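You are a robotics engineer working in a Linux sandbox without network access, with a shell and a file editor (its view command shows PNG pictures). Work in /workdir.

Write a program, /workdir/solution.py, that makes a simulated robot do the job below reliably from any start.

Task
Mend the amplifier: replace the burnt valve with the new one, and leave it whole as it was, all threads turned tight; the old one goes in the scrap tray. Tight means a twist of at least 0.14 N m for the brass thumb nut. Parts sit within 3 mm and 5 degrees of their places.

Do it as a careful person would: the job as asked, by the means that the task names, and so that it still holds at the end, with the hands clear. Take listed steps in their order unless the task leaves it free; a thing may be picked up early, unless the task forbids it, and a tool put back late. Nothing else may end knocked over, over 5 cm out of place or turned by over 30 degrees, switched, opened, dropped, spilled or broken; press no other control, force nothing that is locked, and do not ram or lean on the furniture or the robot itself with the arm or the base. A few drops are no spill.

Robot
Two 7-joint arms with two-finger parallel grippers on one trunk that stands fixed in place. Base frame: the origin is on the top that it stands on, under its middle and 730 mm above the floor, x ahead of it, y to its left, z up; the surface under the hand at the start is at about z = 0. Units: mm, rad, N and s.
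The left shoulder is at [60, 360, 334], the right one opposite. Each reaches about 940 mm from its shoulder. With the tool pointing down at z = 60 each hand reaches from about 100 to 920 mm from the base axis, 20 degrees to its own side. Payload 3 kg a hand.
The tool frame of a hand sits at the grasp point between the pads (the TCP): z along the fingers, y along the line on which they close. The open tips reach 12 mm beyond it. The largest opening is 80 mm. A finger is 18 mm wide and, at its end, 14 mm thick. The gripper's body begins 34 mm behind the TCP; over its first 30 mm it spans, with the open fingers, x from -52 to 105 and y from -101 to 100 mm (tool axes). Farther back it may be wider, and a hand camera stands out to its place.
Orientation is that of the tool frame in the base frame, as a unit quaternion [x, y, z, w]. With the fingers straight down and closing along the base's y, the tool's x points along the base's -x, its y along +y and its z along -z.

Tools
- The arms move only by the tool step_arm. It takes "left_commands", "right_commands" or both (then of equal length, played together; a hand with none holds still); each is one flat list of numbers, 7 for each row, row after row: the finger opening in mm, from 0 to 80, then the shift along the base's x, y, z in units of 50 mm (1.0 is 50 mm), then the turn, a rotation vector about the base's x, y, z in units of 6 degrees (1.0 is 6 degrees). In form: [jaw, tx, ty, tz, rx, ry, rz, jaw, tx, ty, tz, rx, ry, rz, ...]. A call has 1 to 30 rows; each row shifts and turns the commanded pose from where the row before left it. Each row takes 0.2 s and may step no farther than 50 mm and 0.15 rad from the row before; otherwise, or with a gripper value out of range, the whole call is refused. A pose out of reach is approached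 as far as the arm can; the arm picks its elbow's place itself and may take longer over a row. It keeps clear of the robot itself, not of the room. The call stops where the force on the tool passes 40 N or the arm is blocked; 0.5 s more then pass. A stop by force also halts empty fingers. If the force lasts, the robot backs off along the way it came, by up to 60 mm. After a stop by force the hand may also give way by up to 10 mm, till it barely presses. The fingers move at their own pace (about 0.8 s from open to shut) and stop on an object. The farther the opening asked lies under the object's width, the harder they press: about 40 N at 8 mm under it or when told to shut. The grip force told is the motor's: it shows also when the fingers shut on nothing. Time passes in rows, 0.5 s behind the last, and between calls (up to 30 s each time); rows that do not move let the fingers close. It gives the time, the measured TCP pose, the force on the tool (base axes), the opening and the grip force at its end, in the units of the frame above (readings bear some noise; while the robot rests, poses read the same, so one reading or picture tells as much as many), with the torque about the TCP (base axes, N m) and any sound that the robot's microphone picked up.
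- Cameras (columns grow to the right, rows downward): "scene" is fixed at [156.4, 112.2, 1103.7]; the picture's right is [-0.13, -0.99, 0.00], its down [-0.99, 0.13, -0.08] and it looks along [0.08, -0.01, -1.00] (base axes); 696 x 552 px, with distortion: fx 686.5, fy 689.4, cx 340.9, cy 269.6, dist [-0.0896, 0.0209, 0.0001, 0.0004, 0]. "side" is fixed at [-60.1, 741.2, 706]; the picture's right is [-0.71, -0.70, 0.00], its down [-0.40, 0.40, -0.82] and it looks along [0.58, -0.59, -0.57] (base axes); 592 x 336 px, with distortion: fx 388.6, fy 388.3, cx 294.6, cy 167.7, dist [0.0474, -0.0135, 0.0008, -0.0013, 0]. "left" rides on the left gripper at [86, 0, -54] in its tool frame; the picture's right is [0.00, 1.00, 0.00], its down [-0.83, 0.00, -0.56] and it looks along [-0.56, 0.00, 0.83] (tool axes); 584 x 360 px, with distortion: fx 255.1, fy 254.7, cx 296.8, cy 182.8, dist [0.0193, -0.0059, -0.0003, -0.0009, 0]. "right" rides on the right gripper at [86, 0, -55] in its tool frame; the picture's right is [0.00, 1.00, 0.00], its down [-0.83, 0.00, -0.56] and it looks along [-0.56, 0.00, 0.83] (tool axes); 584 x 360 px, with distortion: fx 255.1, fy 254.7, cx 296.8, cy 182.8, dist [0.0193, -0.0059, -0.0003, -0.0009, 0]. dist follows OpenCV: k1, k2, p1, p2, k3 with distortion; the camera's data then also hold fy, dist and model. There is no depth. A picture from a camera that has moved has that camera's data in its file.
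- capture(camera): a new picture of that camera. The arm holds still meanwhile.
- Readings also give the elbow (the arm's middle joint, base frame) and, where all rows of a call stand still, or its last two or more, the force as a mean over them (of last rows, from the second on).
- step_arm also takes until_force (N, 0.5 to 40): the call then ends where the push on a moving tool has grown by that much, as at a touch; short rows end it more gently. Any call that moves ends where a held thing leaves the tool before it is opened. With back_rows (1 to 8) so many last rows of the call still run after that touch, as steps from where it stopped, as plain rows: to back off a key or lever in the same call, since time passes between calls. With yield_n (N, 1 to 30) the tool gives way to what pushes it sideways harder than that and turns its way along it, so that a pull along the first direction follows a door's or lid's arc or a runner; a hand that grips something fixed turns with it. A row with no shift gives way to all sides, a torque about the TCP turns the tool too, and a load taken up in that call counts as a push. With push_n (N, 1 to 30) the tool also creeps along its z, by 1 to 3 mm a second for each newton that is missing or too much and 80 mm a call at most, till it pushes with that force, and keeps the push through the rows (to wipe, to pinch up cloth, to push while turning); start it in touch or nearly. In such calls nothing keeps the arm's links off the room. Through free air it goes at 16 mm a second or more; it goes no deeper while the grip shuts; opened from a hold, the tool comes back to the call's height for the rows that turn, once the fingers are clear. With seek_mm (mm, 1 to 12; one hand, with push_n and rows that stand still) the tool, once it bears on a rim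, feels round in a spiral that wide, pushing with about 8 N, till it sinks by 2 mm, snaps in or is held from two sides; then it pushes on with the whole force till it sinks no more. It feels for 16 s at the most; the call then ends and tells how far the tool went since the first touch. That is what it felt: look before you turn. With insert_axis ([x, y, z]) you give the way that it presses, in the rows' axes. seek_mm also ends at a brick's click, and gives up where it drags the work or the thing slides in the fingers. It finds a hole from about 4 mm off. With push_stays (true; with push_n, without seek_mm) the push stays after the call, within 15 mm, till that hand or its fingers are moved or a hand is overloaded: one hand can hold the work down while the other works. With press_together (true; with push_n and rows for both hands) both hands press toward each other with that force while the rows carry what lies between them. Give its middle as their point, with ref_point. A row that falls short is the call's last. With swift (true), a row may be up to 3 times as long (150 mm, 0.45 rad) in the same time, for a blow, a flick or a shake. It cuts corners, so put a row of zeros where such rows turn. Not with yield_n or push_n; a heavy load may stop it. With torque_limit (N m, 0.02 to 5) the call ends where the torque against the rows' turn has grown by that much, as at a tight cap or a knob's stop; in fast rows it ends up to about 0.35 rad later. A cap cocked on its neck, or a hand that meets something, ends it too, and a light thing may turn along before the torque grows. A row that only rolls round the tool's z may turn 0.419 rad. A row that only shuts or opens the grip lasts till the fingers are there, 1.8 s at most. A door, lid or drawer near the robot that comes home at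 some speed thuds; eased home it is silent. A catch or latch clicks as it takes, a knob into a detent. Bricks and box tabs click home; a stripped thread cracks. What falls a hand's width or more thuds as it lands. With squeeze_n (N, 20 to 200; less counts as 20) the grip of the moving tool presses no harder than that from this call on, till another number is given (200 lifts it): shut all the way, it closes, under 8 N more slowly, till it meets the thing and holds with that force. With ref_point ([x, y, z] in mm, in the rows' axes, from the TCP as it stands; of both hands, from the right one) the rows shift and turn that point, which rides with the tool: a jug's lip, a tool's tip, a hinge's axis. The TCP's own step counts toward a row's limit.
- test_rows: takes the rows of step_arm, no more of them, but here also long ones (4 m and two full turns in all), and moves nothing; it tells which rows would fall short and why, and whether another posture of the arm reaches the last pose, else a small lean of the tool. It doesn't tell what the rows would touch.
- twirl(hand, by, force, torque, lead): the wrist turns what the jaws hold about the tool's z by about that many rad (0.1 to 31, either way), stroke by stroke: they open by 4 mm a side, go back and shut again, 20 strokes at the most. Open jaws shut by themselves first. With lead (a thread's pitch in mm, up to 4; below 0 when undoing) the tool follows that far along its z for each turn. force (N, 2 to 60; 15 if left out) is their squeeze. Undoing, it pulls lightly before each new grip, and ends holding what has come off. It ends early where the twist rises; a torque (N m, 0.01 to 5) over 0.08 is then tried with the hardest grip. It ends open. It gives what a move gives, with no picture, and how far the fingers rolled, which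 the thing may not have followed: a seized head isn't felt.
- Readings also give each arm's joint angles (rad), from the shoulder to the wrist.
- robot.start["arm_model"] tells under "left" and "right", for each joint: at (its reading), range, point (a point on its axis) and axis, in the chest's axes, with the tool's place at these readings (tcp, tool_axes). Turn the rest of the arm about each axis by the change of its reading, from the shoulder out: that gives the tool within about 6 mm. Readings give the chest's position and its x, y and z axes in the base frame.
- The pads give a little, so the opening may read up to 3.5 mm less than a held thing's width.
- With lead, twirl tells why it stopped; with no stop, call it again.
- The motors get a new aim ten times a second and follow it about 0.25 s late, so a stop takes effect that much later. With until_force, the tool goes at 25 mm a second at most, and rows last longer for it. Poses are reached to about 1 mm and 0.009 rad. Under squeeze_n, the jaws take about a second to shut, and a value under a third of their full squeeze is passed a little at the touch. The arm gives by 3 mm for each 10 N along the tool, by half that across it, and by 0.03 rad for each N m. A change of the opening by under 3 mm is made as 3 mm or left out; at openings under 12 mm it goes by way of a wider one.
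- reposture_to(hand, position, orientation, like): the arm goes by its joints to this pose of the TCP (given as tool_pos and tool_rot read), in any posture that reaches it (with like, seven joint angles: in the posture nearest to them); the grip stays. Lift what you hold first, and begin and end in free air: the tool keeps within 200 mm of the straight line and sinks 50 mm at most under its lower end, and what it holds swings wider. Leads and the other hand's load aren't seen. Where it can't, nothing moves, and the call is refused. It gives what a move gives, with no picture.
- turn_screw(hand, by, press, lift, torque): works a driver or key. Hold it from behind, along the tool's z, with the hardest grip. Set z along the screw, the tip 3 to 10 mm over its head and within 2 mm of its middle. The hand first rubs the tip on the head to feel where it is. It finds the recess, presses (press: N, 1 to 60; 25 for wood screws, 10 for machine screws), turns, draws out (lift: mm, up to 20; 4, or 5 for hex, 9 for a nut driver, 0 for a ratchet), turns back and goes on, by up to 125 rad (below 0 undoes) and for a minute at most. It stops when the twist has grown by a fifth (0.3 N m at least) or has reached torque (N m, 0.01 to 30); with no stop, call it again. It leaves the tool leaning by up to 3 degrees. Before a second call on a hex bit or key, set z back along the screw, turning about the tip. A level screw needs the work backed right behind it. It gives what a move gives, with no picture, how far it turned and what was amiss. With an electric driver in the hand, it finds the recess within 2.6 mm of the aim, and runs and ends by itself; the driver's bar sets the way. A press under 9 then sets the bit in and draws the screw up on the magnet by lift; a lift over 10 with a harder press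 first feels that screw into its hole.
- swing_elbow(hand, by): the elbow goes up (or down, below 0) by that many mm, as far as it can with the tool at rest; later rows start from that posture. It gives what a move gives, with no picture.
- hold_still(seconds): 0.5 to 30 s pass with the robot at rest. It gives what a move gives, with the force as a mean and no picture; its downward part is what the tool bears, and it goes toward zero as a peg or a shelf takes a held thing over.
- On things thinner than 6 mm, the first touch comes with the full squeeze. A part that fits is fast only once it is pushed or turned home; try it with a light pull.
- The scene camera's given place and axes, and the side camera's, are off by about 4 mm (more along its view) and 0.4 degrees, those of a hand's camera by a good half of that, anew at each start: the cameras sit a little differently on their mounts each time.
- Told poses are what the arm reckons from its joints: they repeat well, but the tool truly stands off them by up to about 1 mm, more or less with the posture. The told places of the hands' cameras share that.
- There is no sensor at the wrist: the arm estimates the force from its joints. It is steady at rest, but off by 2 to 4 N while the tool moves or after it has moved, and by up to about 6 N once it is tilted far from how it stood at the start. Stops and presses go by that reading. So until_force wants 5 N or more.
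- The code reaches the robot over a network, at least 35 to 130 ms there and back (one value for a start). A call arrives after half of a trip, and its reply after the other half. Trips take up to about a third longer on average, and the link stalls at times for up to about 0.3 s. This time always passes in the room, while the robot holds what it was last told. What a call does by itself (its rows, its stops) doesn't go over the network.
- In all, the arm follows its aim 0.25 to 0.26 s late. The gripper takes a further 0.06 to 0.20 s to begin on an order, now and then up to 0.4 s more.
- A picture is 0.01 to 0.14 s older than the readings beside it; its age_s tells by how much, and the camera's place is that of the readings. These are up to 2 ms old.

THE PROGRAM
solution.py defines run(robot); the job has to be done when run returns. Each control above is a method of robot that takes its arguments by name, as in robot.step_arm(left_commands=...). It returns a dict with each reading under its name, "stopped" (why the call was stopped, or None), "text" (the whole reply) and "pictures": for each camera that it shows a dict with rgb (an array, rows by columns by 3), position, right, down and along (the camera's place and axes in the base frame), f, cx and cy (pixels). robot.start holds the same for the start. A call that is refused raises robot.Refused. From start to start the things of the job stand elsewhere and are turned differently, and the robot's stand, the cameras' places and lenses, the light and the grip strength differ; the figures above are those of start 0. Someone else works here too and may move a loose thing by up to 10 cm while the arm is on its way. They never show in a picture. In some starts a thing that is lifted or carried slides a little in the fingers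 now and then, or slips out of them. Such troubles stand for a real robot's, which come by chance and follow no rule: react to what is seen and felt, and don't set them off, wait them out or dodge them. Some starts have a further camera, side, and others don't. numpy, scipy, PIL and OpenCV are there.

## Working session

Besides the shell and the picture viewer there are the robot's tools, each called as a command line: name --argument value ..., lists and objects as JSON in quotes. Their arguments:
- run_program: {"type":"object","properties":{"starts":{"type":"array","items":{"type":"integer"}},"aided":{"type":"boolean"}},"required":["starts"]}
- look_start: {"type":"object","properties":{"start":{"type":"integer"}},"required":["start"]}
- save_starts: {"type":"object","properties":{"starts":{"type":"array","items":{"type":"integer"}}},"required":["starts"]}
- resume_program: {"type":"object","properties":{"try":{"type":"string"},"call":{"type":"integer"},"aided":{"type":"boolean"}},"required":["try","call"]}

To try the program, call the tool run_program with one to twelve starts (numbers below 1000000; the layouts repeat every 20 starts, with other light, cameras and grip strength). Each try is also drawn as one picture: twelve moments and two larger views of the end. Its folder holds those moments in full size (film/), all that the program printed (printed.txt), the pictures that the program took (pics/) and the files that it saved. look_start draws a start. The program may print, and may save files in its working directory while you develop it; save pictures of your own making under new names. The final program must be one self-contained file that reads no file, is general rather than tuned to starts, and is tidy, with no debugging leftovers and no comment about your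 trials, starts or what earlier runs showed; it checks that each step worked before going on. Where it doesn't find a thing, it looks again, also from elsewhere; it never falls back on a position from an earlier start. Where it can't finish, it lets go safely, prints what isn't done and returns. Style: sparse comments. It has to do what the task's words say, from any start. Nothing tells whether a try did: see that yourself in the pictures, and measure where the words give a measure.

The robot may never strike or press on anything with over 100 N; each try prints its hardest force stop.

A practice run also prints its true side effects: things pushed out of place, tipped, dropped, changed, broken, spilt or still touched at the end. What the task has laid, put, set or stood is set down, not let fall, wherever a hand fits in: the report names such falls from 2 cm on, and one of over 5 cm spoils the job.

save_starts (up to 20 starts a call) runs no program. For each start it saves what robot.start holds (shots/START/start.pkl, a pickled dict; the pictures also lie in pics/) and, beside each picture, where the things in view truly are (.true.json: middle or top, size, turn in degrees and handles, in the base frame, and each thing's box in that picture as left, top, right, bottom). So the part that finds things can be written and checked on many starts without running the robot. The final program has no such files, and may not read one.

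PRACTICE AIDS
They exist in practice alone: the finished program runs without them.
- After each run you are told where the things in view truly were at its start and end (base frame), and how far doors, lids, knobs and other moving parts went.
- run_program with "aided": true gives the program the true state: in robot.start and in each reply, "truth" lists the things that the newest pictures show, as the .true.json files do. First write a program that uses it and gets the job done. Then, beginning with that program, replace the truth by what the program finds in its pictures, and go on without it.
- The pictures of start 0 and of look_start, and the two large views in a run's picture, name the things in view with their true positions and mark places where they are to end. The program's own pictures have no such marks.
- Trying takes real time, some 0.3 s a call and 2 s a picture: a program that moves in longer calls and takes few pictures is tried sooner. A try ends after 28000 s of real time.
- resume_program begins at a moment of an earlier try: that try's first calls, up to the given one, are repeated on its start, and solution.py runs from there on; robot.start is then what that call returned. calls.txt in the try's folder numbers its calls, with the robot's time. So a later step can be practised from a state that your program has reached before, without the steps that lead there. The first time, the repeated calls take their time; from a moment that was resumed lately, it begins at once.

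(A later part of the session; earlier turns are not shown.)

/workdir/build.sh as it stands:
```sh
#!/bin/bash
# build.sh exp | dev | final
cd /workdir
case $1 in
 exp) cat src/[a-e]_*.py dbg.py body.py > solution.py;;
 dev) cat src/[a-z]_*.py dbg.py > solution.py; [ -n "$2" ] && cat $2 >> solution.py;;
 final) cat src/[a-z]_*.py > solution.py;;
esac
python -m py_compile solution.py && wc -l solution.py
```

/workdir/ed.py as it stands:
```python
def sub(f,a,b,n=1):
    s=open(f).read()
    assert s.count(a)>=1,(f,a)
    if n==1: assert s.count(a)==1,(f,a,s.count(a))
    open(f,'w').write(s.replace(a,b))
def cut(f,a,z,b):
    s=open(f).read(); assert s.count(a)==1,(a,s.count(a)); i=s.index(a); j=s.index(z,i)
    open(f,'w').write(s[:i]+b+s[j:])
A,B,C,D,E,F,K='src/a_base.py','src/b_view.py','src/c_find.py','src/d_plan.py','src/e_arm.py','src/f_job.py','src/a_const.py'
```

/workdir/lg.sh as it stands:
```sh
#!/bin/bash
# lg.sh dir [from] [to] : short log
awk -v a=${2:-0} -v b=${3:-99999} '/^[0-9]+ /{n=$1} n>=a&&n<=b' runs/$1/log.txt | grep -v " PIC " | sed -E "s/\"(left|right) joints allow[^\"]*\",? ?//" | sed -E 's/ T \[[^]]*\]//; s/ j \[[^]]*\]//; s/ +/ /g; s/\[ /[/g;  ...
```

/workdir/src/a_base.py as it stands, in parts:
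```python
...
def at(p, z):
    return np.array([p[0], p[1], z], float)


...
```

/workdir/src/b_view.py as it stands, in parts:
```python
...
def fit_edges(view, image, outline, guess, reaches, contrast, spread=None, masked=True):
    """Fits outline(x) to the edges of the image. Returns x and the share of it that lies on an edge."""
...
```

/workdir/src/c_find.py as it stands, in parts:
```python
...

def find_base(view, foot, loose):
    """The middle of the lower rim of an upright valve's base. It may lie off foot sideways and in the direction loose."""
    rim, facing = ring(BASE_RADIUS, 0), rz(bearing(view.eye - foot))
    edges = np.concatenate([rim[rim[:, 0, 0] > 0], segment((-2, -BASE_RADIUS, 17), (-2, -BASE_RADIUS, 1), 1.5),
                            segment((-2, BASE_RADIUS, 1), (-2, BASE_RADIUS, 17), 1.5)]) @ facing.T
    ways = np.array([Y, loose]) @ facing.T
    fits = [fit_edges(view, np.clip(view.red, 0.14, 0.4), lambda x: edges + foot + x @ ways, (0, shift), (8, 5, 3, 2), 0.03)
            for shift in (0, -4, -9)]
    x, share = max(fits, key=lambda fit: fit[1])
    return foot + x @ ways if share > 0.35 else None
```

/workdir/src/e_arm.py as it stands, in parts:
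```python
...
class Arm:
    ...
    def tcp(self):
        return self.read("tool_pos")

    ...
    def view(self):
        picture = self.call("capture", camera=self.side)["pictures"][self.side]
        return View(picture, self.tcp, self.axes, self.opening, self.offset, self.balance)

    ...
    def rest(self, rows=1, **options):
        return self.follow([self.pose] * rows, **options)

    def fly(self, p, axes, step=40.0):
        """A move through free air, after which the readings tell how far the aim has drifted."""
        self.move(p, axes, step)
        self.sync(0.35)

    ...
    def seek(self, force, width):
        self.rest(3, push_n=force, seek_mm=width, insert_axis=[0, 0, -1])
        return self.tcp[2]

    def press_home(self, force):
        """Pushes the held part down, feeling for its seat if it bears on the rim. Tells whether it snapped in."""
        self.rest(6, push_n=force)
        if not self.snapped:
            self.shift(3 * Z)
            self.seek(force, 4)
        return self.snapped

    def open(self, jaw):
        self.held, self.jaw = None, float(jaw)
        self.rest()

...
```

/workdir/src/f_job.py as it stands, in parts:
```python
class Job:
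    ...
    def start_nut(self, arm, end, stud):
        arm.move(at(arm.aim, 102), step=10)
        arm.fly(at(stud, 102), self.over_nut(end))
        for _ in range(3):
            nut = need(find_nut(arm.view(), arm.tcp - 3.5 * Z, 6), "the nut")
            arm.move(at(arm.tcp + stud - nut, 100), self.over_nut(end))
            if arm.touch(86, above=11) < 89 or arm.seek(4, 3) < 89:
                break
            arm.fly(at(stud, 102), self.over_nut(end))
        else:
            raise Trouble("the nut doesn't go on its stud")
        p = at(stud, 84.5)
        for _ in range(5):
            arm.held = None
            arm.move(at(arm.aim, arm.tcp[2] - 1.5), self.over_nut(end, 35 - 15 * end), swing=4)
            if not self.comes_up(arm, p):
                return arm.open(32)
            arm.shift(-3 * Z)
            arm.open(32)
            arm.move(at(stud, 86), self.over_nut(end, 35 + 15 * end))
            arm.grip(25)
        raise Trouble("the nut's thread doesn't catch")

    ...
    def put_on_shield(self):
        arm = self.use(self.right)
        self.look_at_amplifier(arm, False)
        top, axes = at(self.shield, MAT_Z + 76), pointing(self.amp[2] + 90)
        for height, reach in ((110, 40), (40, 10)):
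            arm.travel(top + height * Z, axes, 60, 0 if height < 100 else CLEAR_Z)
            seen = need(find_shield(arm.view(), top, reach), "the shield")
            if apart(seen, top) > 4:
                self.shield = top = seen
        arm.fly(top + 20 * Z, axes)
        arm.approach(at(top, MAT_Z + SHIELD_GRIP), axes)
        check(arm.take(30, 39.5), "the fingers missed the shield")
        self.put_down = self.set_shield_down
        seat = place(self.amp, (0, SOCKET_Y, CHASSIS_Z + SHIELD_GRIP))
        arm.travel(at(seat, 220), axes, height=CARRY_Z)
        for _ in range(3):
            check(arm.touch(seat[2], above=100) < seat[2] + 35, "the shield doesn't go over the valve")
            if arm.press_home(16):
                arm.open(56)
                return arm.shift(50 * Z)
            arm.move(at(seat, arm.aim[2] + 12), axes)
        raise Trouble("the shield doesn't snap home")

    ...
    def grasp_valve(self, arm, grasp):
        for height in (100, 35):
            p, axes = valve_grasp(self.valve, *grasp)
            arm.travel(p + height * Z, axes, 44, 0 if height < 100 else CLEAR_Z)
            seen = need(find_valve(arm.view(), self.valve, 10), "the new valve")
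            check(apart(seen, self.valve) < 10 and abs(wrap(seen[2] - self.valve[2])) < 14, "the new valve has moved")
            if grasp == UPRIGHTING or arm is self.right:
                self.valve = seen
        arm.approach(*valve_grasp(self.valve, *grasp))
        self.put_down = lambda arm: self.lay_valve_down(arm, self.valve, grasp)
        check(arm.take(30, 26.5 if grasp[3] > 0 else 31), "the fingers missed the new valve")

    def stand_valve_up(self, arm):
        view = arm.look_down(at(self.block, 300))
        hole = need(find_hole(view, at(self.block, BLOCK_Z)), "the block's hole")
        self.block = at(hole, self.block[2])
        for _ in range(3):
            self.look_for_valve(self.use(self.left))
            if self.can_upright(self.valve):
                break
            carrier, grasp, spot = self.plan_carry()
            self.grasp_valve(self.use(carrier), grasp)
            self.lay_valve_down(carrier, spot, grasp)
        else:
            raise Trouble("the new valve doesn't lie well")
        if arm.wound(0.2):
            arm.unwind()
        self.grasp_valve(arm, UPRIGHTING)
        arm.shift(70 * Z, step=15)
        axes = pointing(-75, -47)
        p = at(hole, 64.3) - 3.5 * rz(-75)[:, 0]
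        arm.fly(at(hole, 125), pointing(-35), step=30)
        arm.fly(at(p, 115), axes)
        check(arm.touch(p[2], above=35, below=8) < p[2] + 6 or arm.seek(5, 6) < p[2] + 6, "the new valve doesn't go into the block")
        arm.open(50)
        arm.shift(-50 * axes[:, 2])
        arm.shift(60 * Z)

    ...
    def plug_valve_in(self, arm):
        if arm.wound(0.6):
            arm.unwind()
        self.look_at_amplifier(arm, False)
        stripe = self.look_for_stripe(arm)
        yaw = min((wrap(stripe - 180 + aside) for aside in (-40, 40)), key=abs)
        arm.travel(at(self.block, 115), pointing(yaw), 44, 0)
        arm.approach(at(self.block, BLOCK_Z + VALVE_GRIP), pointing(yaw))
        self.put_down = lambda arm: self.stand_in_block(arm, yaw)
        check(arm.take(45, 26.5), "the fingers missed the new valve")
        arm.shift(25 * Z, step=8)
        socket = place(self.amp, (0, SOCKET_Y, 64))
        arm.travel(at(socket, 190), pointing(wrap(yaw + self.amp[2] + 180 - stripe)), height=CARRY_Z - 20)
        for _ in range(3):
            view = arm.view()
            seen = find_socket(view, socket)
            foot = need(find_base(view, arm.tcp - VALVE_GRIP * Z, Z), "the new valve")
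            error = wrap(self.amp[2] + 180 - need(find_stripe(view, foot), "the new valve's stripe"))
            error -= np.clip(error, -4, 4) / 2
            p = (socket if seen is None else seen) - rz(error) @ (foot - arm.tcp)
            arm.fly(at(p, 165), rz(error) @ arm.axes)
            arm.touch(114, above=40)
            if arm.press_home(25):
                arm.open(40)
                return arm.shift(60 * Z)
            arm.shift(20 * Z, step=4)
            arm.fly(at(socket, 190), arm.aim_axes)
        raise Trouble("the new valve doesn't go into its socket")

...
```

```bash
cd /workdir && python - <<'E'
from ed import *
cut(E,"    def press_home(self, force):","    def open(self, jaw):",'''    def press_home(self, force, entered):
        """Feels for the seat of the held part till the TCP is under the height entered, and pushes till it snaps in."""
        self.rest(4, push_n=10)
        if not self.snapped and self.tcp[2] > entered:
            self.seek(10, 4)
        if not self.snapped and self.tcp[2] < entered:
            self.rest(6, push_n=force)
            if not self.snapped:
                self.shift(-1.5 * Z)
        return self.snapped

''')
sub(F,"arm.press_home(16)","arm.press_home(18, seat[2] + 4)")
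sub(F,"arm.press_home(25)","arm.press_home(30, 123.5)")
sub(F,"26.5 if grasp[3] > 0 else 31","26.5 if grasp[3] > 0 else 29.5")
sub(F,"""        for _ in range(5):
            try:""","""        for _ in range(8):
            try:""")
sub(C,'''def find_base(view, foot, loose):
    """The middle of the lower rim of an upright valve's base. It may lie off foot sideways and in the direction loose."""''','''def find_base(view, foot, *loose):
    """The middle of the lower rim of an upright valve's base. It may lie off foot sideways and in the loose directions."""''')
sub(C,"""    ways = np.array([Y, loose]) @ facing.T
    fits = [fit_edges(view, np.clip(view.red, 0.14, 0.4), lambda x: edges + foot + x @ ways, (0, shift), (8, 5, 3, 2), 0.03)
            for shift in (0, -4, -9)]""","""    ways, red = np.array([*loose, Y]) @ facing.T, np.clip(view.red, 0.14, 0.4)
    fits = [fit_edges(view, red, lambda x: edges + foot + x @ ways, shift * np.eye(len(ways))[0], (8, 5, 3, 2), 0.03)
            for shift in (0, -4, -9)]""")
sub(F,"""        arm.fly(at(p, 115), axes)
""","""        arm.fly(at(p, 115), axes)
        find_base(arm.view(), at(hole - p, -38.3) + arm.tcp, X, Z)
""")
E
./build.sh dev; grep -h "'new valve'" runs/0*_start*/log.txt | wc -l; for r in runs/03[2-7]_* runs/041_*; do echo -n "$(basename $r) "; grep -o "('new valve', [^)]*)" $r/log.txt | head -3 | tr '\n' ' ' | sed "s/'new valve', //g"; echo; done
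```

```text
1376 solution.py
287
032_start0 ([389.0, 397.0, 25.0], -123.0, 92) ([417.0, 442.0, 25.0], -130.0, 92) ([430.0, 465.0, 25.0], -1.0, 92) 
032_start14 ([356.0, 353.0, 25.0], 150.0, 92) ([341.0, 415.0, 25.0], -61.0, 92) ([426.0, 323.0, 52.0], 106.0, 0) 
032_start17 ([410.0, 442.0, 25.0], 84.0, 92) ([433.0, 464.0, 25.0], -1.0, 92) ([427.0, 373.0, 52.0], 107.0, 0) 
032_start3 ([390.0, 294.0, 25.0], 89.0, 92) ([431.0, 365.0, 25.0], 0.0, 92) ([438.0, 361.0, 24.0], -84.0, 93) 
032_start5 ([255.0, 154.0, 25.0], 155.0, 92) ([327.0, 400.0, 25.0], -61.0, 92) ([432.0, 415.0, 25.0], -2.0, 92) 
032_start9 ([338.0, 370.0, 25.0], 54.0, 92) ([432.0, 465.0, 25.0], 0.0, 92) 
033_start3 ([353.0, 81.0, 87.0], -90.0, 1) ([353.0, 81.0, 87.0], -90.0, 0) ([353.0, 81.0, 88.0], -90.0, 0) 
034_start3 ([390.0, 294.0, 25.0], 89.0, 92) 
035_start0 ([389.0, 397.0, 25.0], -123.0, 92) ([436.0, 465.0, 25.0], 0.0, 92) ([428.0, 374.0, 52.0], 105.0, 0) 
035_start11 ([337.0, 367.0, 25.0], 105.0, 92) ([436.0, 417.0, 25.0], -61.0, 92) ([432.0, 406.0, 24.0], -141.0, 93) 
035_start18 ([376.0, 413.0, 25.0], -143.0, 92) ([436.0, 466.0, 25.0], -61.0, 92) ([428.0, 374.0, 52.0], 106.0, 0) 
035_start2 ([353.0, 257.0, 25.0], -56.0, 92) 
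035_start4 ([268.0, 166.0, 25.0], -68.0, 92) ([327.0, 397.0, 25.0], 0.0, 92) ([427.0, 323.0, 52.0], 105.0, 0) 
035_start5 ([255.0, 154.0, 25.0], 155.0, 92) ([292.0, 384.0, 25.0], -61.0, 92) ([292.0, 385.0, 25.0], -59.0, 92) 
035_start7 ([386.0, 324.0, 25.0], -87.0, 92) ([433.0, 414.0, 25.0], -3.0, 92) ([426.0, 323.0, 52.0], 106.0, 0) 
035_start9 ([338.0, 370.0, 25.0], 54.0, 92) ([437.0, 465.0, 25.0], -1.0, 92) ([428.0, 376.0, 52.0], 106.0, 0) 
036_start3 ([390.0, 294.0, 25.0], 89.0, 92) ([391.0, 294.0, 25.0], 89.0, 92) 
037_start1 ([261.0, 184.0, 25.0], -173.0, 92) 
037_start10 ([373.0, 374.0, 25.0], -60.0, 92) ([437.0, 415.0, 25.0], -1.0, 92) ([427.0, 324.0, 52.0], 105.0, 0) 
037_start12 ([253.0, 147.0, 25.0], -111.0, 92) ([328.0, 355.0, 25.0], 2.0, 92) ([272.0, 339.0, 25.0], -2.0, 92) 
037_start13 ([297.0, 283.0, 25.0], 60.0, 92) ([436.0, 416.0, 25.0], -1.0, 92) ([426.0, 324.0, 52.0], 106.0, 0) 
037_start15 ([432.0, 372.0, 25.0], -25.0, 92) ([436.0, 409.0, 24.0], -84.0, 93) ([428.0, 323.0, 52.0], 134.0, 0) 
037_start16 ([392.0, 295.0, 25.0], 93.0, 92) ([392.0, 294.0, 25.0], 93.0, 92) ([390.0, 294.0, 25.0], 92.0, 92) 
037_start18 ([376.0, 413.0, 25.0], -143.0, 92) ([436.0, 465.0, 25.0], -60.0, 92) ([427.0, 373.0, 52.0], 105.0, 0) 
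037_start19 ([341.0, 285.0, 25.0], 145.0, 92) 
037_start2 ([353.0, 257.0, 25.0], -56.0, 92) ([457.0, 396.0, 25.0], -6.0, 92) ([437.0, 415.0, 25.0], -1.0, 92) 
037_start5 ([255.0, 154.0, 25.0], 155.0, 92) ([254.0, 154.0, 25.0], 155.0, 92) ([253.0, 154.0, 25.0], 154.0, 92) 
037_start6 ([262.0, 155.0, 25.0], 53.0, 92) ([415.0, 345.0, 25.0], 25.0, 92) ([426.0, 275.0, 52.0], 106.0, 0) 
037_start8 ([358.0, 267.0, 25.0], -133.0, 92) ([474.0, 335.0, 24.0], -82.0, 93) ([475.0, 344.0, 24.0], -85.0, 93) 
041_start21 ([261.0, 184.0, 25.0], -173.0, 92) ([332.0, 354.0, 25.0], -1.0, 92) 
041_start22 ([353.0, 257.0, 25.0], -56.0, 92) ([334.0, 354.0, 25.0], 0.0, 92) 
041_start24 ([268.0, 166.0, 25.0], -68.0, 92) ([331.0, 374.0, 25.0], 2.0, 92) ([427.0, 324.0, 52.0], 105.0, 0) 
041_start25 ([255.0, 154.0, 25.0], 155.0, 92) ([337.0, 354.0, 25.0], -1.0, 92) ([316.0, 289.0, 24.0], 153.0, 94) 
041_start26 ([262.0, 155.0, 25.0], 53.0, 92) ([376.0, 345.0, 25.0], 1.0, 92) ([427.0, 274.0, 52.0], 104.0, 0) 
041_start27 ([386.0, 324.0, 25.0], -87.0, 92) ([337.0, 379.0, 24.0], -161.0, 93) ([324.0, 404.0, 25.0], -68.0, 92) 
041_start28 ([358.0, 267.0, 25.0], -133.0, 92) ([329.0, 326.0, 25.0], -2.0, 92) ([425.0, 275.0, 52.0], 106.0, 0) 
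041_start32 ([253.0, 147.0, 25.0], -111.0, 92) ([332.0, 375.0, 25.0], 2.0, 92) ([427.0, 325.0, 52.0], 106.0, 0) 
041_start33 ([297.0, 283.0, 25.0], 60.0, 92) ([315.0, 356.0, 25.0], -2.0, 92) ([363.0, 409.0, 25.0], 74.0, 91) 
041_start36 ([392.0, 295.0, 25.0], 93.0, 92) ([396.0, 436.0, 25.0], -30.0, 92) ([428.0, 324.0, 52.0], 105.0, 0) 
041_start37 ([410.0, 442.0, 25.0], 84.0, 92) ([437.0, 466.0, 25.0], -1.0, 92) ([427.0, 376.0, 52.0], 108.0, 0) 
041_start39 ([341.0, 285.0, 25.0], 145.0, 92) ([334.0, 356.0, 25.0], -2.0, 92) 
```

run_program --starts '[21,22,25,27,39,100,103,104,107,109,111,114]' --aided true

```text
start 21: the program ran to its end; ended at 817 s after 520 calls; force stops 0; side effects: none; picture: runs/044_start21/film.png
truly, at the start (base frame, mm): valve cage middle [352.0, 75.0, 117.0], turned -90.0 degrees; new valve middle [261.0, 184.0, 25.0], turned -173.0 degrees; output valve middle [352.0, 75.0, 93.0], turned -90.0 degrees; rectifier valve middle [352.0, 19.0, 90.0], turned -90.0 degrees; valve shield middle [352.0, 131.0, 98.0], turned -90.0 degrees; brass thumb nut middle [352.0, 199.0, 70.0], turned -90.0 degrees; brass thumb nut middle [352.0, -49.0, 70.0], turned -90.0 degrees; scrap tray top [439.0, -215.0, 14.0], turned -90.0 degrees; leaflet middle [604.0, 75.0, 143.0], turned -90.0 degrees; scrap tray middle [439.0, -215.0, 24.0], turned -90.0 degrees; amplifier chassis middle [385.0, 75.0, 66.0], turned -90.0 degrees; blue job board middle [440.0, 75.0, 13.0], turned -90.0 degrees
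truly, at the end (base frame, mm): valve cage middle [352.0, 75.0, 117.0], turned -90.0 degrees; new valve middle [353.0, 131.0, 88.0], turned -90.0 degrees; output valve middle [353.0, 75.0, 93.0], turned -90.0 degrees; rectifier valve middle [353.0, 19.0, 90.0], turned -90.0 degrees; valve shield middle [353.0, 131.0, 98.0], turned -90.0 degrees; brass thumb nut middle [353.0, 199.0, 70.0], turned 29.0 degrees; brass thumb nut middle [353.0, -49.0, 70.0], turned -180.0 degrees; burnt valve middle [438.0, -220.0, 28.0], turned -155.0 degrees; scrap tray top [440.0, -215.0, 14.0], turned -90.0 degrees
! 212 ['fit_new_valve', 'stand_valve_up'] the right arm can't reach

start 22: the program ran to its end; ended at 741 s after 504 calls; force stops 0; side effects: none; picture: runs/044_start22/film.png
truly, at the start (base frame, mm): valve cage middle [352.0, 75.0, 117.0], turned -90.0 degrees; new valve middle [353.0, 257.0, 25.0], turned -56.0 degrees; output valve middle [352.0, 75.0, 93.0], turned -90.0 degrees; rectifier valve middle [352.0, 19.0, 90.0], turned -90.0 degrees; valve shield middle [352.0, 131.0, 98.0], turned -90.0 degrees; brass thumb nut middle [352.0, 199.0, 70.0], turned -90.0 degrees; brass thumb nut middle [352.0, -49.0, 70.0], turned -90.0 degrees; scrap tray top [439.0, -215.0, 14.0], turned -90.0 degrees; leaflet middle [604.0, 75.0, 143.0], turned -90.0 degrees; amplifier chassis middle [385.0, 75.0, 66.0], turned -90.0 degrees; blue job board middle [440.0, 75.0, 13.0], turned -90.0 degrees; scrap tray middle [439.0, -215.0, 24.0], turned -90.0 degrees
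truly, at the end (base frame, mm): valve cage middle [353.0, 75.0, 117.0], turned -90.0 degrees; new valve middle [352.0, 131.0, 88.0], turned -90.0 degrees; output valve middle [352.0, 75.0, 93.0], turned -90.0 degrees; rectifier valve middle [352.0, 19.0, 90.0], turned -90.0 degrees; valve shield middle [352.0, 131.0, 98.0], turned -90.0 degrees; brass thumb nut middle [352.0, 199.0, 70.0], turned -73.0 degrees; brass thumb nut middle [352.0, -49.0, 70.0], turned -2.0 degrees; burnt valve middle [425.0, -215.0, 28.0], turned -157.0 degrees; scrap tray top [439.0, -215.0, 14.0], turned -90.0 degrees
! 289 ['put_on_shield', 'travel'] a part slipped out of the hand

start 25: the program ran to its end; ended at 509 s after 351 calls; force stops 0; side effects: none; picture: runs/044_start25/film.png
truly, at the start (base frame, mm): valve cage middle [352.0, 75.0, 117.0], turned -90.0 degrees; new valve middle [255.0, 154.0, 25.0], turned 155.0 degrees; output valve middle [352.0, 75.0, 93.0], turned -90.0 degrees; rectifier valve middle [352.0, 19.0, 90.0], turned -90.0 degrees; valve shield middle [352.0, 131.0, 98.0], turned -90.0 degrees; brass thumb nut middle [352.0, 199.0, 70.0], turned -90.0 degrees; brass thumb nut middle [352.0, -49.0, 70.0], turned -90.0 degrees; scrap tray top [439.0, -215.0, 14.0], turned -90.0 degrees; leaflet middle [604.0, 75.0, 143.0], turned -90.0 degrees; amplifier chassis middle [385.0, 75.0, 66.0], turned -90.0 degrees; blue job board middle [440.0, 75.0, 13.0], turned -90.0 degrees; scrap tray middle [439.0, -215.0, 24.0], turned -90.0 degrees
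truly, at the end (base frame, mm): valve cage middle [244.0, -165.0, 67.0], turned -90.0 degrees; new valve middle [353.0, 130.0, 87.0], turned -91.0 degrees; output valve middle [353.0, 75.0, 93.0], turned -90.0 degrees; rectifier valve middle [353.0, 19.0, 90.0], turned -90.0 degrees; valve shield middle [311.0, -111.0, 50.0], turned -92.0 degrees; brass thumb nut middle [385.0, 208.0, 67.0], turned 33.0 degrees; brass thumb nut middle [384.0, -58.0, 67.0], turned 101.0 degrees; burnt valve middle [436.0, -223.0, 28.0], turned -156.0 degrees; scrap tray top [439.0, -215.0, 14.0], turned -90.0 degrees
! 287 ['put_on_shield', 'need'] the shield wasn't found
! 297 ['put_on_shield', 'need'] the shield wasn't found
! 305 ['put_on_shield', 'need'] the shield wasn't found
! 313 ['put_on_shield', 'need'] the shield wasn't found
! 321 ['put_on_shield', 'need'] the shield wasn't found
! 329 ['put_on_shield', 'need'] the shield wasn't found
! 337 ['put_on_shield', 'need'] the shield wasn't found
! 345 ['put_on_shield', 'need'] the shield wasn't found
Stopped because the shield wasn't found. Not done: put on the shield; put on the cage; screw on the right nut; screw on the left nut

start 27: the program ran to its end; ended at 755 s after 507 calls; force stops 0; side effects: none; picture: runs/044_start27/film.png
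truly, at the start (base frame, mm): valve cage middle [352.0, 75.0, 117.0], turned -90.0 degrees; new valve middle [386.0, 324.0, 25.0], turned -87.0 degrees; output valve middle [352.0, 75.0, 93.0], turned -90.0 degrees; rectifier valve middle [352.0, 19.0, 90.0], turned -90.0 degrees; valve shield middle [352.0, 131.0, 98.0], turned -90.0 degrees; brass thumb nut middle [352.0, 199.0, 70.0], turned -90.0 degrees; brass thumb nut middle [352.0, -49.0, 70.0], turned -90.0 degrees; scrap tray top [439.0, -215.0, 14.0], turned -90.0 degrees; leaflet middle [604.0, 75.0, 143.0], turned -90.0 degrees; amplifier chassis middle [385.0, 75.0, 66.0], turned -90.0 degrees; blue job board middle [440.0, 75.0, 13.0], turned -90.0 degrees; scrap tray middle [439.0, -215.0, 24.0], turned -90.0 degrees
truly, at the end (base frame, mm): valve cage middle [352.0, 75.0, 117.0], turned -90.0 degrees; new valve middle [353.0, 131.0, 88.0], turned -90.0 degrees; output valve middle [353.0, 75.0, 93.0], turned -90.0 degrees; rectifier valve middle [353.0, 19.0, 90.0], turned -90.0 degrees; valve shield middle [352.0, 131.0, 98.0], turned -90.0 degrees; brass thumb nut middle [352.0, 199.0, 70.0], turned 40.0 degrees; brass thumb nut middle [353.0, -49.0, 70.0], turned -163.0 degrees; burnt valve middle [436.0, -209.0, 29.0], turned -72.0 degrees; scrap tray top [439.0, -215.0, 14.0], turned -90.0 degrees

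start 39: the program ran to its end; ended at 798 s after 522 calls; force stops 0; side effects: none; picture: runs/044_start39/film.png
truly, at the start (base frame, mm): valve cage middle [352.0, 75.0, 117.0], turned -90.0 degrees; new valve middle [341.0, 285.0, 25.0], turned 145.0 degrees; output valve middle [352.0, 75.0, 93.0], turned -90.0 degrees; rectifier valve middle [352.0, 19.0, 90.0], turned -90.0 degrees; valve shield middle [352.0, 131.0, 98.0], turned -90.0 degrees; brass thumb nut middle [352.0, 199.0, 70.0], turned -90.0 degrees; brass thumb nut middle [352.0, -49.0, 70.0], turned -90.0 degrees; scrap tray top [439.0, -215.0, 14.0], turned -90.0 degrees; leaflet middle [604.0, 75.0, 143.0], turned -90.0 degrees; scrap tray middle [439.0, -215.0, 24.0], turned -90.0 degrees; amplifier chassis middle [385.0, 75.0, 66.0], turned -90.0 degrees
truly, at the end (base frame, mm): valve cage middle [352.0, 75.0, 117.0], turned -90.0 degrees; new valve middle [353.0, 131.0, 88.0], turned -88.0 degrees; output valve middle [353.0, 75.0, 93.0], turned -90.0 degrees; rectifier valve middle [352.0, 19.0, 90.0], turned -90.0 degrees; valve shield middle [353.0, 131.0, 98.0], turned -90.0 degrees; brass thumb nut middle [353.0, 199.0, 70.0], turned 100.0 degrees; brass thumb nut middle [352.0, -49.0, 70.0], turned 133.0 degrees; burnt valve middle [433.0, -219.0, 28.0], turned -158.0 degrees; scrap tray top [440.0, -215.0, 14.0], turned -90.0 degrees
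! 201 ['fit_new_valve', 'stand_valve_up'] the new valve wasn't found

start 100: the program ran to its end; ended at 563 s after 382 calls; force stops 0; side effects: none; picture: runs/044_start100/film.png
truly, at the start (base frame, mm): valve cage middle [352.0, 125.0, 117.0], turned -90.0 degrees; new valve middle [389.0, 397.0, 25.0], turned -123.0 degrees; output valve middle [352.0, 125.0, 93.0], turned -90.0 degrees; rectifier valve middle [352.0, 69.0, 90.0], turned -90.0 degrees; valve shield middle [352.0, 181.0, 98.0], turned -90.0 degrees; brass thumb nut middle [352.0, 249.0, 70.0], turned -90.0 degrees; brass thumb nut middle [352.0, 1.0, 70.0], turned -90.0 degrees; scrap tray top [439.0, -165.0, 14.0], turned -90.0 degrees; leaflet middle [604.0, 125.0, 143.0], turned -90.0 degrees; scrap tray middle [439.0, -165.0, 24.0], turned -90.0 degrees; amplifier chassis middle [385.0, 125.0, 66.0], turned -90.0 degrees; blue job board middle [440.0, 125.0, 13.0], turned -90.0 degrees
truly, at the end (base frame, mm): valve cage middle [245.0, -141.0, 67.0], turned -90.0 degrees; new valve middle [353.0, 181.0, 88.0], turned -90.0 degrees; output valve middle [353.0, 125.0, 93.0], turned -90.0 degrees; rectifier valve middle [353.0, 69.0, 90.0], turned -90.0 degrees; valve shield middle [313.0, -58.0, 49.0], turned -91.0 degrees; brass thumb nut middle [383.0, 257.0, 67.0], turned -63.0 degrees; brass thumb nut middle [382.0, -7.0, 67.0], turned 147.0 degrees; burnt valve middle [434.0, -151.0, 29.0], turned -72.0 degrees; scrap tray top [439.0, -165.0, 14.0], turned -90.0 degrees
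! 207 ['fit_new_valve', 'stand_valve_up'] the new valve wasn't found
! 314 ['put_on_shield', 'check'] the fingers missed the shield
! 322 ['put_on_shield', 'need'] the shield wasn't found
! 330 ['put_on_shield', 'need'] the shield wasn't found
! 342 ['put_on_shield', 'approach'] something was in the way of the fingers
! 350 ['put_on_shield', 'need'] the shield wasn't found
! 360 ['put_on_shield', 'need'] the shield wasn't found
! 368 ['put_on_shield', 'need'] the shield wasn't found
! 376 ['put_on_shield', 'need'] the shield wasn't found
Stopped because the shield wasn't found. Not done: put on the shield; put on the cage; screw on the right nut; screw on the left nut

start 103: the program ran to its end; ended at 763 s after 497 calls; force stops 0; side effects: none; picture: runs/044_start103/film.png
truly, at the start (base frame, mm): valve cage middle [352.0, 25.0, 117.0], turned -90.0 degrees; new valve middle [391.0, 294.0, 25.0], turned 89.0 degrees; output valve middle [352.0, 25.0, 93.0], turned -90.0 degrees; rectifier valve middle [352.0, -31.0, 90.0], turned -90.0 degrees; valve shield middle [352.0, 81.0, 98.0], turned -90.0 degrees; brass thumb nut middle [352.0, 149.0, 70.0], turned -90.0 degrees; brass thumb nut middle [352.0, -99.0, 70.0], turned -90.0 degrees; scrap tray top [439.0, -265.0, 14.0], turned -90.0 degrees; leaflet middle [604.0, 25.0, 143.0], turned -90.0 degrees; scrap tray middle [439.0, -265.0, 24.0], turned -90.0 degrees; amplifier chassis middle [385.0, 25.0, 66.0], turned -90.0 degrees
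truly, at the end (base frame, mm): valve cage middle [353.0, 25.0, 117.0], turned -90.0 degrees; new valve middle [352.0, 81.0, 87.0], turned -90.0 degrees; output valve middle [352.0, 25.0, 93.0], turned -90.0 degrees; rectifier valve middle [352.0, -31.0, 90.0], turned -90.0 degrees; valve shield middle [352.0, 81.0, 98.0], turned -90.0 degrees; brass thumb nut middle [352.0, 149.0, 70.0], turned -11.0 degrees; brass thumb nut middle [352.0, -99.0, 70.0], turned -8.0 degrees; burnt valve middle [431.0, -270.0, 28.0], turned -153.0 degrees; scrap tray top [440.0, -265.0, 14.0], turned -90.0 degrees
! 323 ['put_on_nut', 'close_in_on_nut'] something was in the way of the fingers

start 104: the program ran to its end; ended at 794 s after 528 calls; force stops 1, the hardest at 49 N; side effects: none; picture: runs/044_start104/film.png
truly, at the start (base frame, mm): valve cage middle [352.0, 75.0, 117.0], turned -90.0 degrees; new valve middle [268.0, 166.0, 25.0], turned -68.0 degrees; output valve middle [352.0, 75.0, 93.0], turned -90.0 degrees; rectifier valve middle [352.0, 19.0, 90.0], turned -90.0 degrees; valve shield middle [352.0, 131.0, 98.0], turned -90.0 degrees; brass thumb nut middle [352.0, 199.0, 70.0], turned -90.0 degrees; brass thumb nut middle [352.0, -49.0, 70.0], turned -90.0 degrees; scrap tray top [439.0, -215.0, 14.0], turned -90.0 degrees; leaflet middle [604.0, 75.0, 143.0], turned -90.0 degrees; scrap tray middle [439.0, -215.0, 24.0], turned -90.0 degrees; amplifier chassis middle [385.0, 75.0, 66.0], turned -90.0 degrees
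truly, at the end (base frame, mm): valve cage middle [353.0, 75.0, 117.0], turned -90.0 degrees; new valve middle [353.0, 131.0, 88.0], turned -90.0 degrees; output valve middle [353.0, 75.0, 93.0], turned -90.0 degrees; rectifier valve middle [353.0, 19.0, 90.0], turned -90.0 degrees; valve shield middle [353.0, 131.0, 98.0], turned -90.0 degrees; brass thumb nut middle [353.0, 199.0, 70.0], turned -87.0 degrees; brass thumb nut middle [352.0, -49.0, 70.0], turned 80.0 degrees; burnt valve middle [432.0, -213.0, 28.0], turned -152.0 degrees; scrap tray top [439.0, -214.0, 14.0], turned -90.0 degrees
! 256 ['fit_new_valve', 'stand_valve_up'] the new valve wasn't found

start 107: the program ran to its end; ended at 788 s after 530 calls; force stops 0; side effects: none; picture: runs/044_start107/film.png
truly, at the start (base frame, mm): valve cage middle [352.0, 75.0, 117.0], turned -90.0 degrees; new valve middle [386.0, 324.0, 25.0], turned -87.0 degrees; output valve middle [352.0, 75.0, 93.0], turned -90.0 degrees; rectifier valve middle [352.0, 19.0, 90.0], turned -90.0 degrees; valve shield middle [352.0, 131.0, 98.0], turned -90.0 degrees; brass thumb nut middle [352.0, 199.0, 70.0], turned -90.0 degrees; brass thumb nut middle [352.0, -49.0, 70.0], turned -90.0 degrees; scrap tray top [439.0, -215.0, 14.0], turned -90.0 degrees; leaflet middle [604.0, 75.0, 143.0], turned -90.0 degrees; scrap tray middle [439.0, -215.0, 24.0], turned -90.0 degrees; amplifier chassis middle [385.0, 75.0, 66.0], turned -90.0 degrees
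truly, at the end (base frame, mm): valve cage middle [352.0, 75.0, 117.0], turned -90.0 degrees; new valve middle [352.0, 131.0, 88.0], turned -91.0 degrees; output valve middle [352.0, 75.0, 93.0], turned -90.0 degrees; rectifier valve middle [352.0, 19.0, 90.0], turned -90.0 degrees; valve shield middle [352.0, 131.0, 98.0], turned -90.0 degrees; brass thumb nut middle [352.0, 199.0, 70.0], turned 160.0 degrees; brass thumb nut middle [353.0, -49.0, 70.0], turned -107.0 degrees; burnt valve middle [432.0, -216.0, 28.0], turned -159.0 degrees; scrap tray top [439.0, -215.0, 14.0], turned -90.0 degrees

start 109: the program ran to its end; ended at 737 s after 478 calls; force stops 0; side effects: none; picture: runs/044_start109/film.png
truly, at the start (base frame, mm): valve cage middle [352.0, 125.0, 117.0], turned -90.0 degrees; new valve middle [338.0, 370.0, 25.0], turned 54.0 degrees; output valve middle [352.0, 125.0, 93.0], turned -90.0 degrees; rectifier valve middle [352.0, 69.0, 90.0], turned -90.0 degrees; valve shield middle [352.0, 181.0, 98.0], turned -90.0 degrees; brass thumb nut middle [352.0, 249.0, 70.0], turned -90.0 degrees; brass thumb nut middle [352.0, 1.0, 70.0], turned -90.0 degrees; scrap tray top [439.0, -165.0, 14.0], turned -90.0 degrees; leaflet middle [604.0, 125.0, 143.0], turned -90.0 degrees; amplifier chassis middle [385.0, 125.0, 66.0], turned -90.0 degrees; scrap tray middle [439.0, -165.0, 24.0], turned -90.0 degrees; blue job board middle [440.0, 125.0, 13.0], turned -90.0 degrees
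truly, at the end (base frame, mm): valve cage middle [353.0, 125.0, 117.0], turned -90.0 degrees; new valve middle [353.0, 181.0, 87.0], turned -91.0 degrees; output valve middle [353.0, 125.0, 93.0], turned -90.0 degrees; rectifier valve middle [353.0, 69.0, 90.0], turned -90.0 degrees; valve shield middle [353.0, 181.0, 98.0], turned -90.0 degrees; brass thumb nut middle [353.0, 249.0, 70.0], turned -125.0 degrees; brass thumb nut middle [353.0, 1.0, 70.0], turned -36.0 degrees; burnt valve middle [439.0, -162.0, 29.0], turned -72.0 degrees; scrap tray top [439.0, -165.0, 14.0], turned -90.0 degrees

start 111: the program ran to its end; ended at 903 s after 580 calls; force stops 0; side effects: none; picture: runs/044_start111/film.png
truly, at the start (base frame, mm): valve cage middle [352.0, 75.0, 117.0], turned -90.0 degrees; new valve middle [337.0, 367.0, 25.0], turned 105.0 degrees; output valve middle [352.0, 75.0, 93.0], turned -90.0 degrees; rectifier valve middle [352.0, 19.0, 90.0], turned -90.0 degrees; valve shield middle [352.0, 131.0, 98.0], turned -90.0 degrees; brass thumb nut middle [352.0, 199.0, 70.0], turned -90.0 degrees; brass thumb nut middle [352.0, -49.0, 70.0], turned -90.0 degrees; scrap tray top [439.0, -215.0, 14.0], turned -90.0 degrees; scrap tray middle [439.0, -215.0, 24.0], turned -90.0 degrees; leaflet middle [604.0, 75.0, 143.0], turned -90.0 degrees
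truly, at the end (base frame, mm): valve cage middle [352.0, 75.0, 117.0], turned -90.0 degrees; new valve middle [353.0, 132.0, 87.0], turned -90.0 degrees; output valve middle [353.0, 76.0, 93.0], turned -90.0 degrees; rectifier valve middle [353.0, 20.0, 90.0], turned -90.0 degrees; valve shield middle [353.0, 132.0, 98.0], turned -90.0 degrees; brass thumb nut middle [353.0, 200.0, 70.0], turned -170.0 degrees; brass thumb nut middle [353.0, -48.0, 70.0], turned 98.0 degrees; burnt valve middle [440.0, -227.0, 29.0], turned -73.0 degrees; scrap tray top [440.0, -215.0, 14.0], turned -90.0 degrees

start 114: the program ran to its end; ended at 767 s after 509 calls; force stops 0; side effects: none; picture: runs/044_start114/film.png
truly, at the start (base frame, mm): valve cage middle [352.0, 75.0, 117.0], turned -90.0 degrees; new valve middle [356.0, 353.0, 25.0], turned 150.0 degrees; output valve middle [352.0, 75.0, 93.0], turned -90.0 degrees; rectifier valve middle [352.0, 19.0, 90.0], turned -90.0 degrees; valve shield middle [352.0, 131.0, 98.0], turned -90.0 degrees; brass thumb nut middle [352.0, 199.0, 70.0], turned -90.0 degrees; brass thumb nut middle [353.0, -49.0, 70.0], turned -90.0 degrees; scrap tray top [440.0, -215.0, 14.0], turned -90.0 degrees; leaflet middle [604.0, 75.0, 143.0], turned -90.0 degrees; scrap tray middle [440.0, -215.0, 24.0], turned -90.0 degrees; amplifier chassis middle [385.0, 75.0, 66.0], turned -90.0 degrees
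truly, at the end (base frame, mm): valve cage middle [352.0, 74.0, 117.0], turned -90.0 degrees; new valve middle [352.0, 131.0, 88.0], turned -90.0 degrees; output valve middle [352.0, 75.0, 93.0], turned -90.0 degrees; rectifier valve middle [352.0, 19.0, 90.0], turned -90.0 degrees; valve shield middle [352.0, 131.0, 98.0], turned -90.0 degrees; brass thumb nut middle [352.0, 199.0, 70.0], turned -9.0 degrees; brass thumb nut middle [353.0, -49.0, 70.0], turned -104.0 degrees; burnt valve middle [436.0, -223.0, 28.0], turned -154.0 degrees; scrap tray top [440.0, -215.0, 14.0], turned -90.0 degrees
```

```bash
cd /workdir && for s in 25 100; do echo == $s; grep -n "valve shield" runs/044_start$s/log.txt | sed -E "s/.*(\('valve shield[^)]*\)).*/\1/" | tr '\n' ' '; echo; done; W=200 ./lg.sh 044_start25 145 180 | cut -c1-200; W=200 ./lg.sh 044_start25 278 298
```

```text
== 25
('valve shield', [352.0, 131.0, 98.0], -90.0, 0) ('valve shield', [402.0, -109.0, 48.0], -90.0, 0) ('valve shield', [358.0, -110.0, 48.0], -91.0, 1) ('valve shield', [311.0, -111.0, 50.0], -92.0, 49) 
== 100
('valve shield', [352.0, 181.0, 98.0], -90.0, 0) ('valve shield', [353.0, 181.0, 98.0], -90.0, 0) ('valve shield', [402.0, -60.0, 48.0], -90.0, 0) ('valve shield', [374.0, -59.0, 49.0], -90.0, 2) ('valve shield', [313.0, -58.0, 49.0], -91.0, 51) 
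145 215.6 l take_off_cage/set_cage_down/fly at [244.1 34.3 265.9] F [0.6 -0.1 -1.6] op 11.8 40.2 
146 218.2 l take_off_cage/set_cage_down/fly at [243.9 -166.1 160.9] F [-0.3 1.5 -1.4] op 11.8 40.0 
147 219.0 l set_cage_down/g/touch at [243.6 -165.9 145.] F [1.3 0.8 -0.2] op 11.8 39.9 
148 221.0 l set_cage_down/g/touch {'until_force': 5.5} at [243.9 -165.9 118.7] F [0.7 0.3 -0.6] op 11.8 40.4 ['stop 6 : the force on the tool changed by as much as was asked; the commanded pose now li
 = touch 118.7 <- []
149 222.2 l take_off_cage/set_cage_down/open at [244. -165.9 118.7] F [0.8 0.6 2.2] op 39.8 0.0 
150 223.2 l attempt/take_off_cage/set_cage_down at [243.5 -165.6 168.6] F [0.3 -0.9 1.1] op 39.8 0.1 
STATE 4 call 150
151 224.3 l unwind/travel/fly at [244.1 -165.5 266.9] F [-0.1 -0.4 0.9] op 39.8 0.1 
152 227.8 l unwind/travel/fly at [480.5 361.1 399.1] F [0. -0.2 0.8] op 79.8 0.0 
153 230.7 l use/park/fly at [350.1 614. 439.2] F [0.7 0.3 0.7] op 79.8 0.1 
 = free_spot [402. -110. 0.] <- ['[401.27 -110.95 0.]']
154 235.1 r look_down/travel/fly at [434.1 74.3 335.8] F [0. -0.4 0.1] op 80.0 0.0 
 TRUTH [('valve cage', [244.0, -165.0, 67.0], -90.0, 0)]
 = fit_chassis [353.64 74.13 0.04] <- ['[352.97 73.97 0.09]']
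156 238.4 r reach_into_socket/travel/fly at [353.6 130.6 266.] F [1.2 0. 0.] op 56.0 0.0 
157 239.6 r reach_into_socket/travel/fly at [353.5 129.8 158.] F [1.2 -0.9 -0.2] op 56.0 0.1 
158 241.6 r take_off_shield/reach_into_socket/approach {'until_force': 9} at [353.6 129.7 122.1] F [-0.3 0. 0.7] op 56.0 0.0 
159 242.9 r take_off_shield/take/grip {'squeeze_n': 30} at [353.3 129.4 122.] F [-2.1 2.4 0.] op 39.4 28.0 ['heard: pop']
160 244.3 r attempt/take_off_shield at [354.2 129.3 137.] F [0.2 -1.3 -2.2] op 39.4 27.4 
161 245.8 r attempt/take_off_shield/set_shield_down at [353.4 129.9 235.3] F [0.1 0.6 -0.3] op 39.4 27.4 
162 248.2 r set_shield_down/travel/fly at [402.7 -111.1 235.3] F [-2.2 0.5 -1.5] op 39.4 27.7 
163 249.8 r set_shield_down/travel/fly at [402.2 -109.9 102.2] F [-0.5 -1.2 1.5] op 39.4 27.7 
164 250.5 r set_shield_down/g/touch at [402.1 -109.8 95.8] F [-0.9 0.6 1.] op 39.4 27.4 
165 252.4 r set_shield_down/g/touch {'until_force': 5.5} at [401.9 -110.3 71.9] F [-0.2 -0.9 2.7] op 39.4 27.1 ['stop 6 : the force on the tool changed by as much as was asked; the commanded pose now 
 = touch 71.9 <- []
166 253.4 r take_off_shield/set_shield_down/open at [401.9 -110.3 71.8] F [0.9 -0.7 1.3] op 56.4 0.0 
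167 254.4 r attempt/take_off_shield/set_shield_down at [402.5 -110.4 121.8] F [-0.2 -0.2 -0.8] op 56.4 0.0 
STATE 5 call 167
168 255.8 r look_down/travel/fly at [401.7 -110.3 265.4] F [-0.4 -0.9 -1.] op 56.4 0.1 
169 259.1 r look_down/travel/fly at [434.6 74.4 337.1] F [-0.6 -1.8 -1.4] op 80.0 0.0 
 TRUTH [('valve shield', [402.0, -109.0, 48.0], -90.0, 0)]
 = fit_chassis [353.48 74.49 0.02] <- ['[353.64 74.13 0.04]']
171 262.3 r reach_into_socket/travel/fly at [353.7 130.2 265.8] F [-0.6 0.3 0.] op 44.2 0.2 
172 263.5 r reach_into_socket/travel/fly at [353.8 130.7 158.3] F [0.4 -0.9 0.9] op 44.2 0.1 
173 265.8 r scrap_burnt_valve/reach_into_socket/approach {'until_force': 9} at [354.3 130.5 113.] F [-1.4 0.4 2.2] op 44.2 0.0 
174 267.4 r scrap_burnt_valve/take/grip {'squeeze_n': 30} at [353.9 130.6 113.2] F [-1.9 0.1 2.5] op 26.8 26.9 
175 269.4 r attempt/scrap_burnt_valve at [354.3 131. 134.] F [-0.4 -1.2 -1.9] op 26.8 27.0 ['heard: pop']
176 270.7 r lay_in_tray/travel/fly at [354.2 130. 234.5] F [1. 0. -2.3] op 26.8 26.5 
177 273.5 r lay_in_tray/travel/fly at [419.2 -103.2 234.7] F [-0.7 1.2 -2.9] op 26.8 26.8 
178 276.4 r lay_in_tray/travel/fly at [484.1 -335.7 234.3] F [0.4 1.1 -1.3] op 26.8 27.1 
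179 277.2 r lay_in_tray/travel/fly at [484.2 -335.7 225.] F [0.3 -1.1 0.8] op 26.8 26.9 
 TRUTH [('burnt valve', [480.0, -322.0, 204.0], 110.0, 34)]
 = tray [440. -216. 0.] <- []
278 412.3 l unwind/travel/fly at [479.6 360.1 397.] F [-0.4 0.4 2.2] op 80.0 0.0 
279 413.9 l use/park/unwind reposture_to at [480.4 360.6 398.4] F [-0.4 0.2 0.1] op 80.0 0.0 
280 416.2 l use/park/fly at [348.8 613.7 440.6] F [0. -1.2 2.] op 80.0 0.0 
281 420.3 r look_down/travel/fly at [432.6 72.7 336.1] F [-0.6 -1.1 0.7] op 80.0 0.1 
 TRUTH [('new valve', [353.0, 130.0, 87.0], -91.0, 1), ('output valve', [353.0, 75.0, 93.0], -90.0, 0), ('amplifier chassis', [386.0, 75.0, 66.0], -90.0, 0)]
 = fit_chassis [353.35 74.18 0.05] <- ['[352.8 74.17 0.15]']
283 424.3 r put_on_shield/travel/fly at [401.1 -108.9 265.7] F [1.8 -0.7 0.4] op 60.0 0.0 
284 425.3 r put_on_shield/travel/fly at [401. -109.2 196.6] F [1.7 0.5 0.8] op 60.0 0.1 
 = find_shield [401. -110.79 86.] <- ['[402. -110. 86.]']
286 426.3 r put_on_shield/travel/fly at [402.3 -109.3 125.8] F [-1.6 0.2 0.3] op 60.0 0.0 
 TRUTH [('valve shield', [358.0, -110.0, 48.0], -91.0, 1)]
 = find_shield None <- ['[402. -110. 86.]']
!!! TROUBLE ("the shield wasn't found",) ['attempt', 'put_on_shield', 'need']
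288 427.4 r attempt/recover/open at [402.2 -109.3 125.9] F [-1.8 0.2 0.] op 68.0 0.0 
289 428.4 r attempt/recover at [401.5 -109.7 186.1] F [0.2 0.4 0.1] op 68.0 0.0 
290 429.3 r look_down/travel/fly at [401.9 -109.8 266.1] F [0.5 -0.4 0.8] op 68.0 0.1 
291 432.5 r look_down/travel/fly at [435. 74.5 336.3] F [0.9 -2.5 -2.] op 80.0 0.0 
 TRUTH [('valve shield', [311.0, -111.0, 50.0], -92.0, 49)]
 = fit_chassis [353.34 74.32 0.08] <- ['[353.35 74.18 0.05]']
293 435.8 r put_on_shield/travel/fly at [401.9 -109.3 265.8] F [0.1 1. 0.] op 60.3 0.1 
294 436.7 r put_on_shield/travel/fly at [402.2 -109.6 195.6] F [-0.5 -0.2 0.6] op 60.3 0.0 
 = find_shield [384.93 -76.09 86.] <- ['[402. -110. 86.]']
296 437.8 r put_on_shield/travel/fly at [384.5 -75.4 126.1] F [0.7 -1.2 0.7] op 60.3 0.0 
 = find_shield None <- ['[384.93 -76.09 86.]']
!!! TROUBLE ("the shield wasn't found",) ['attempt', 'put_on_shield', 'need']
298 438.9 r attempt/recover/open at [384.5 -75.5 126.] F [0.8 -1.1 0.8] op 68.3 0.1 
```

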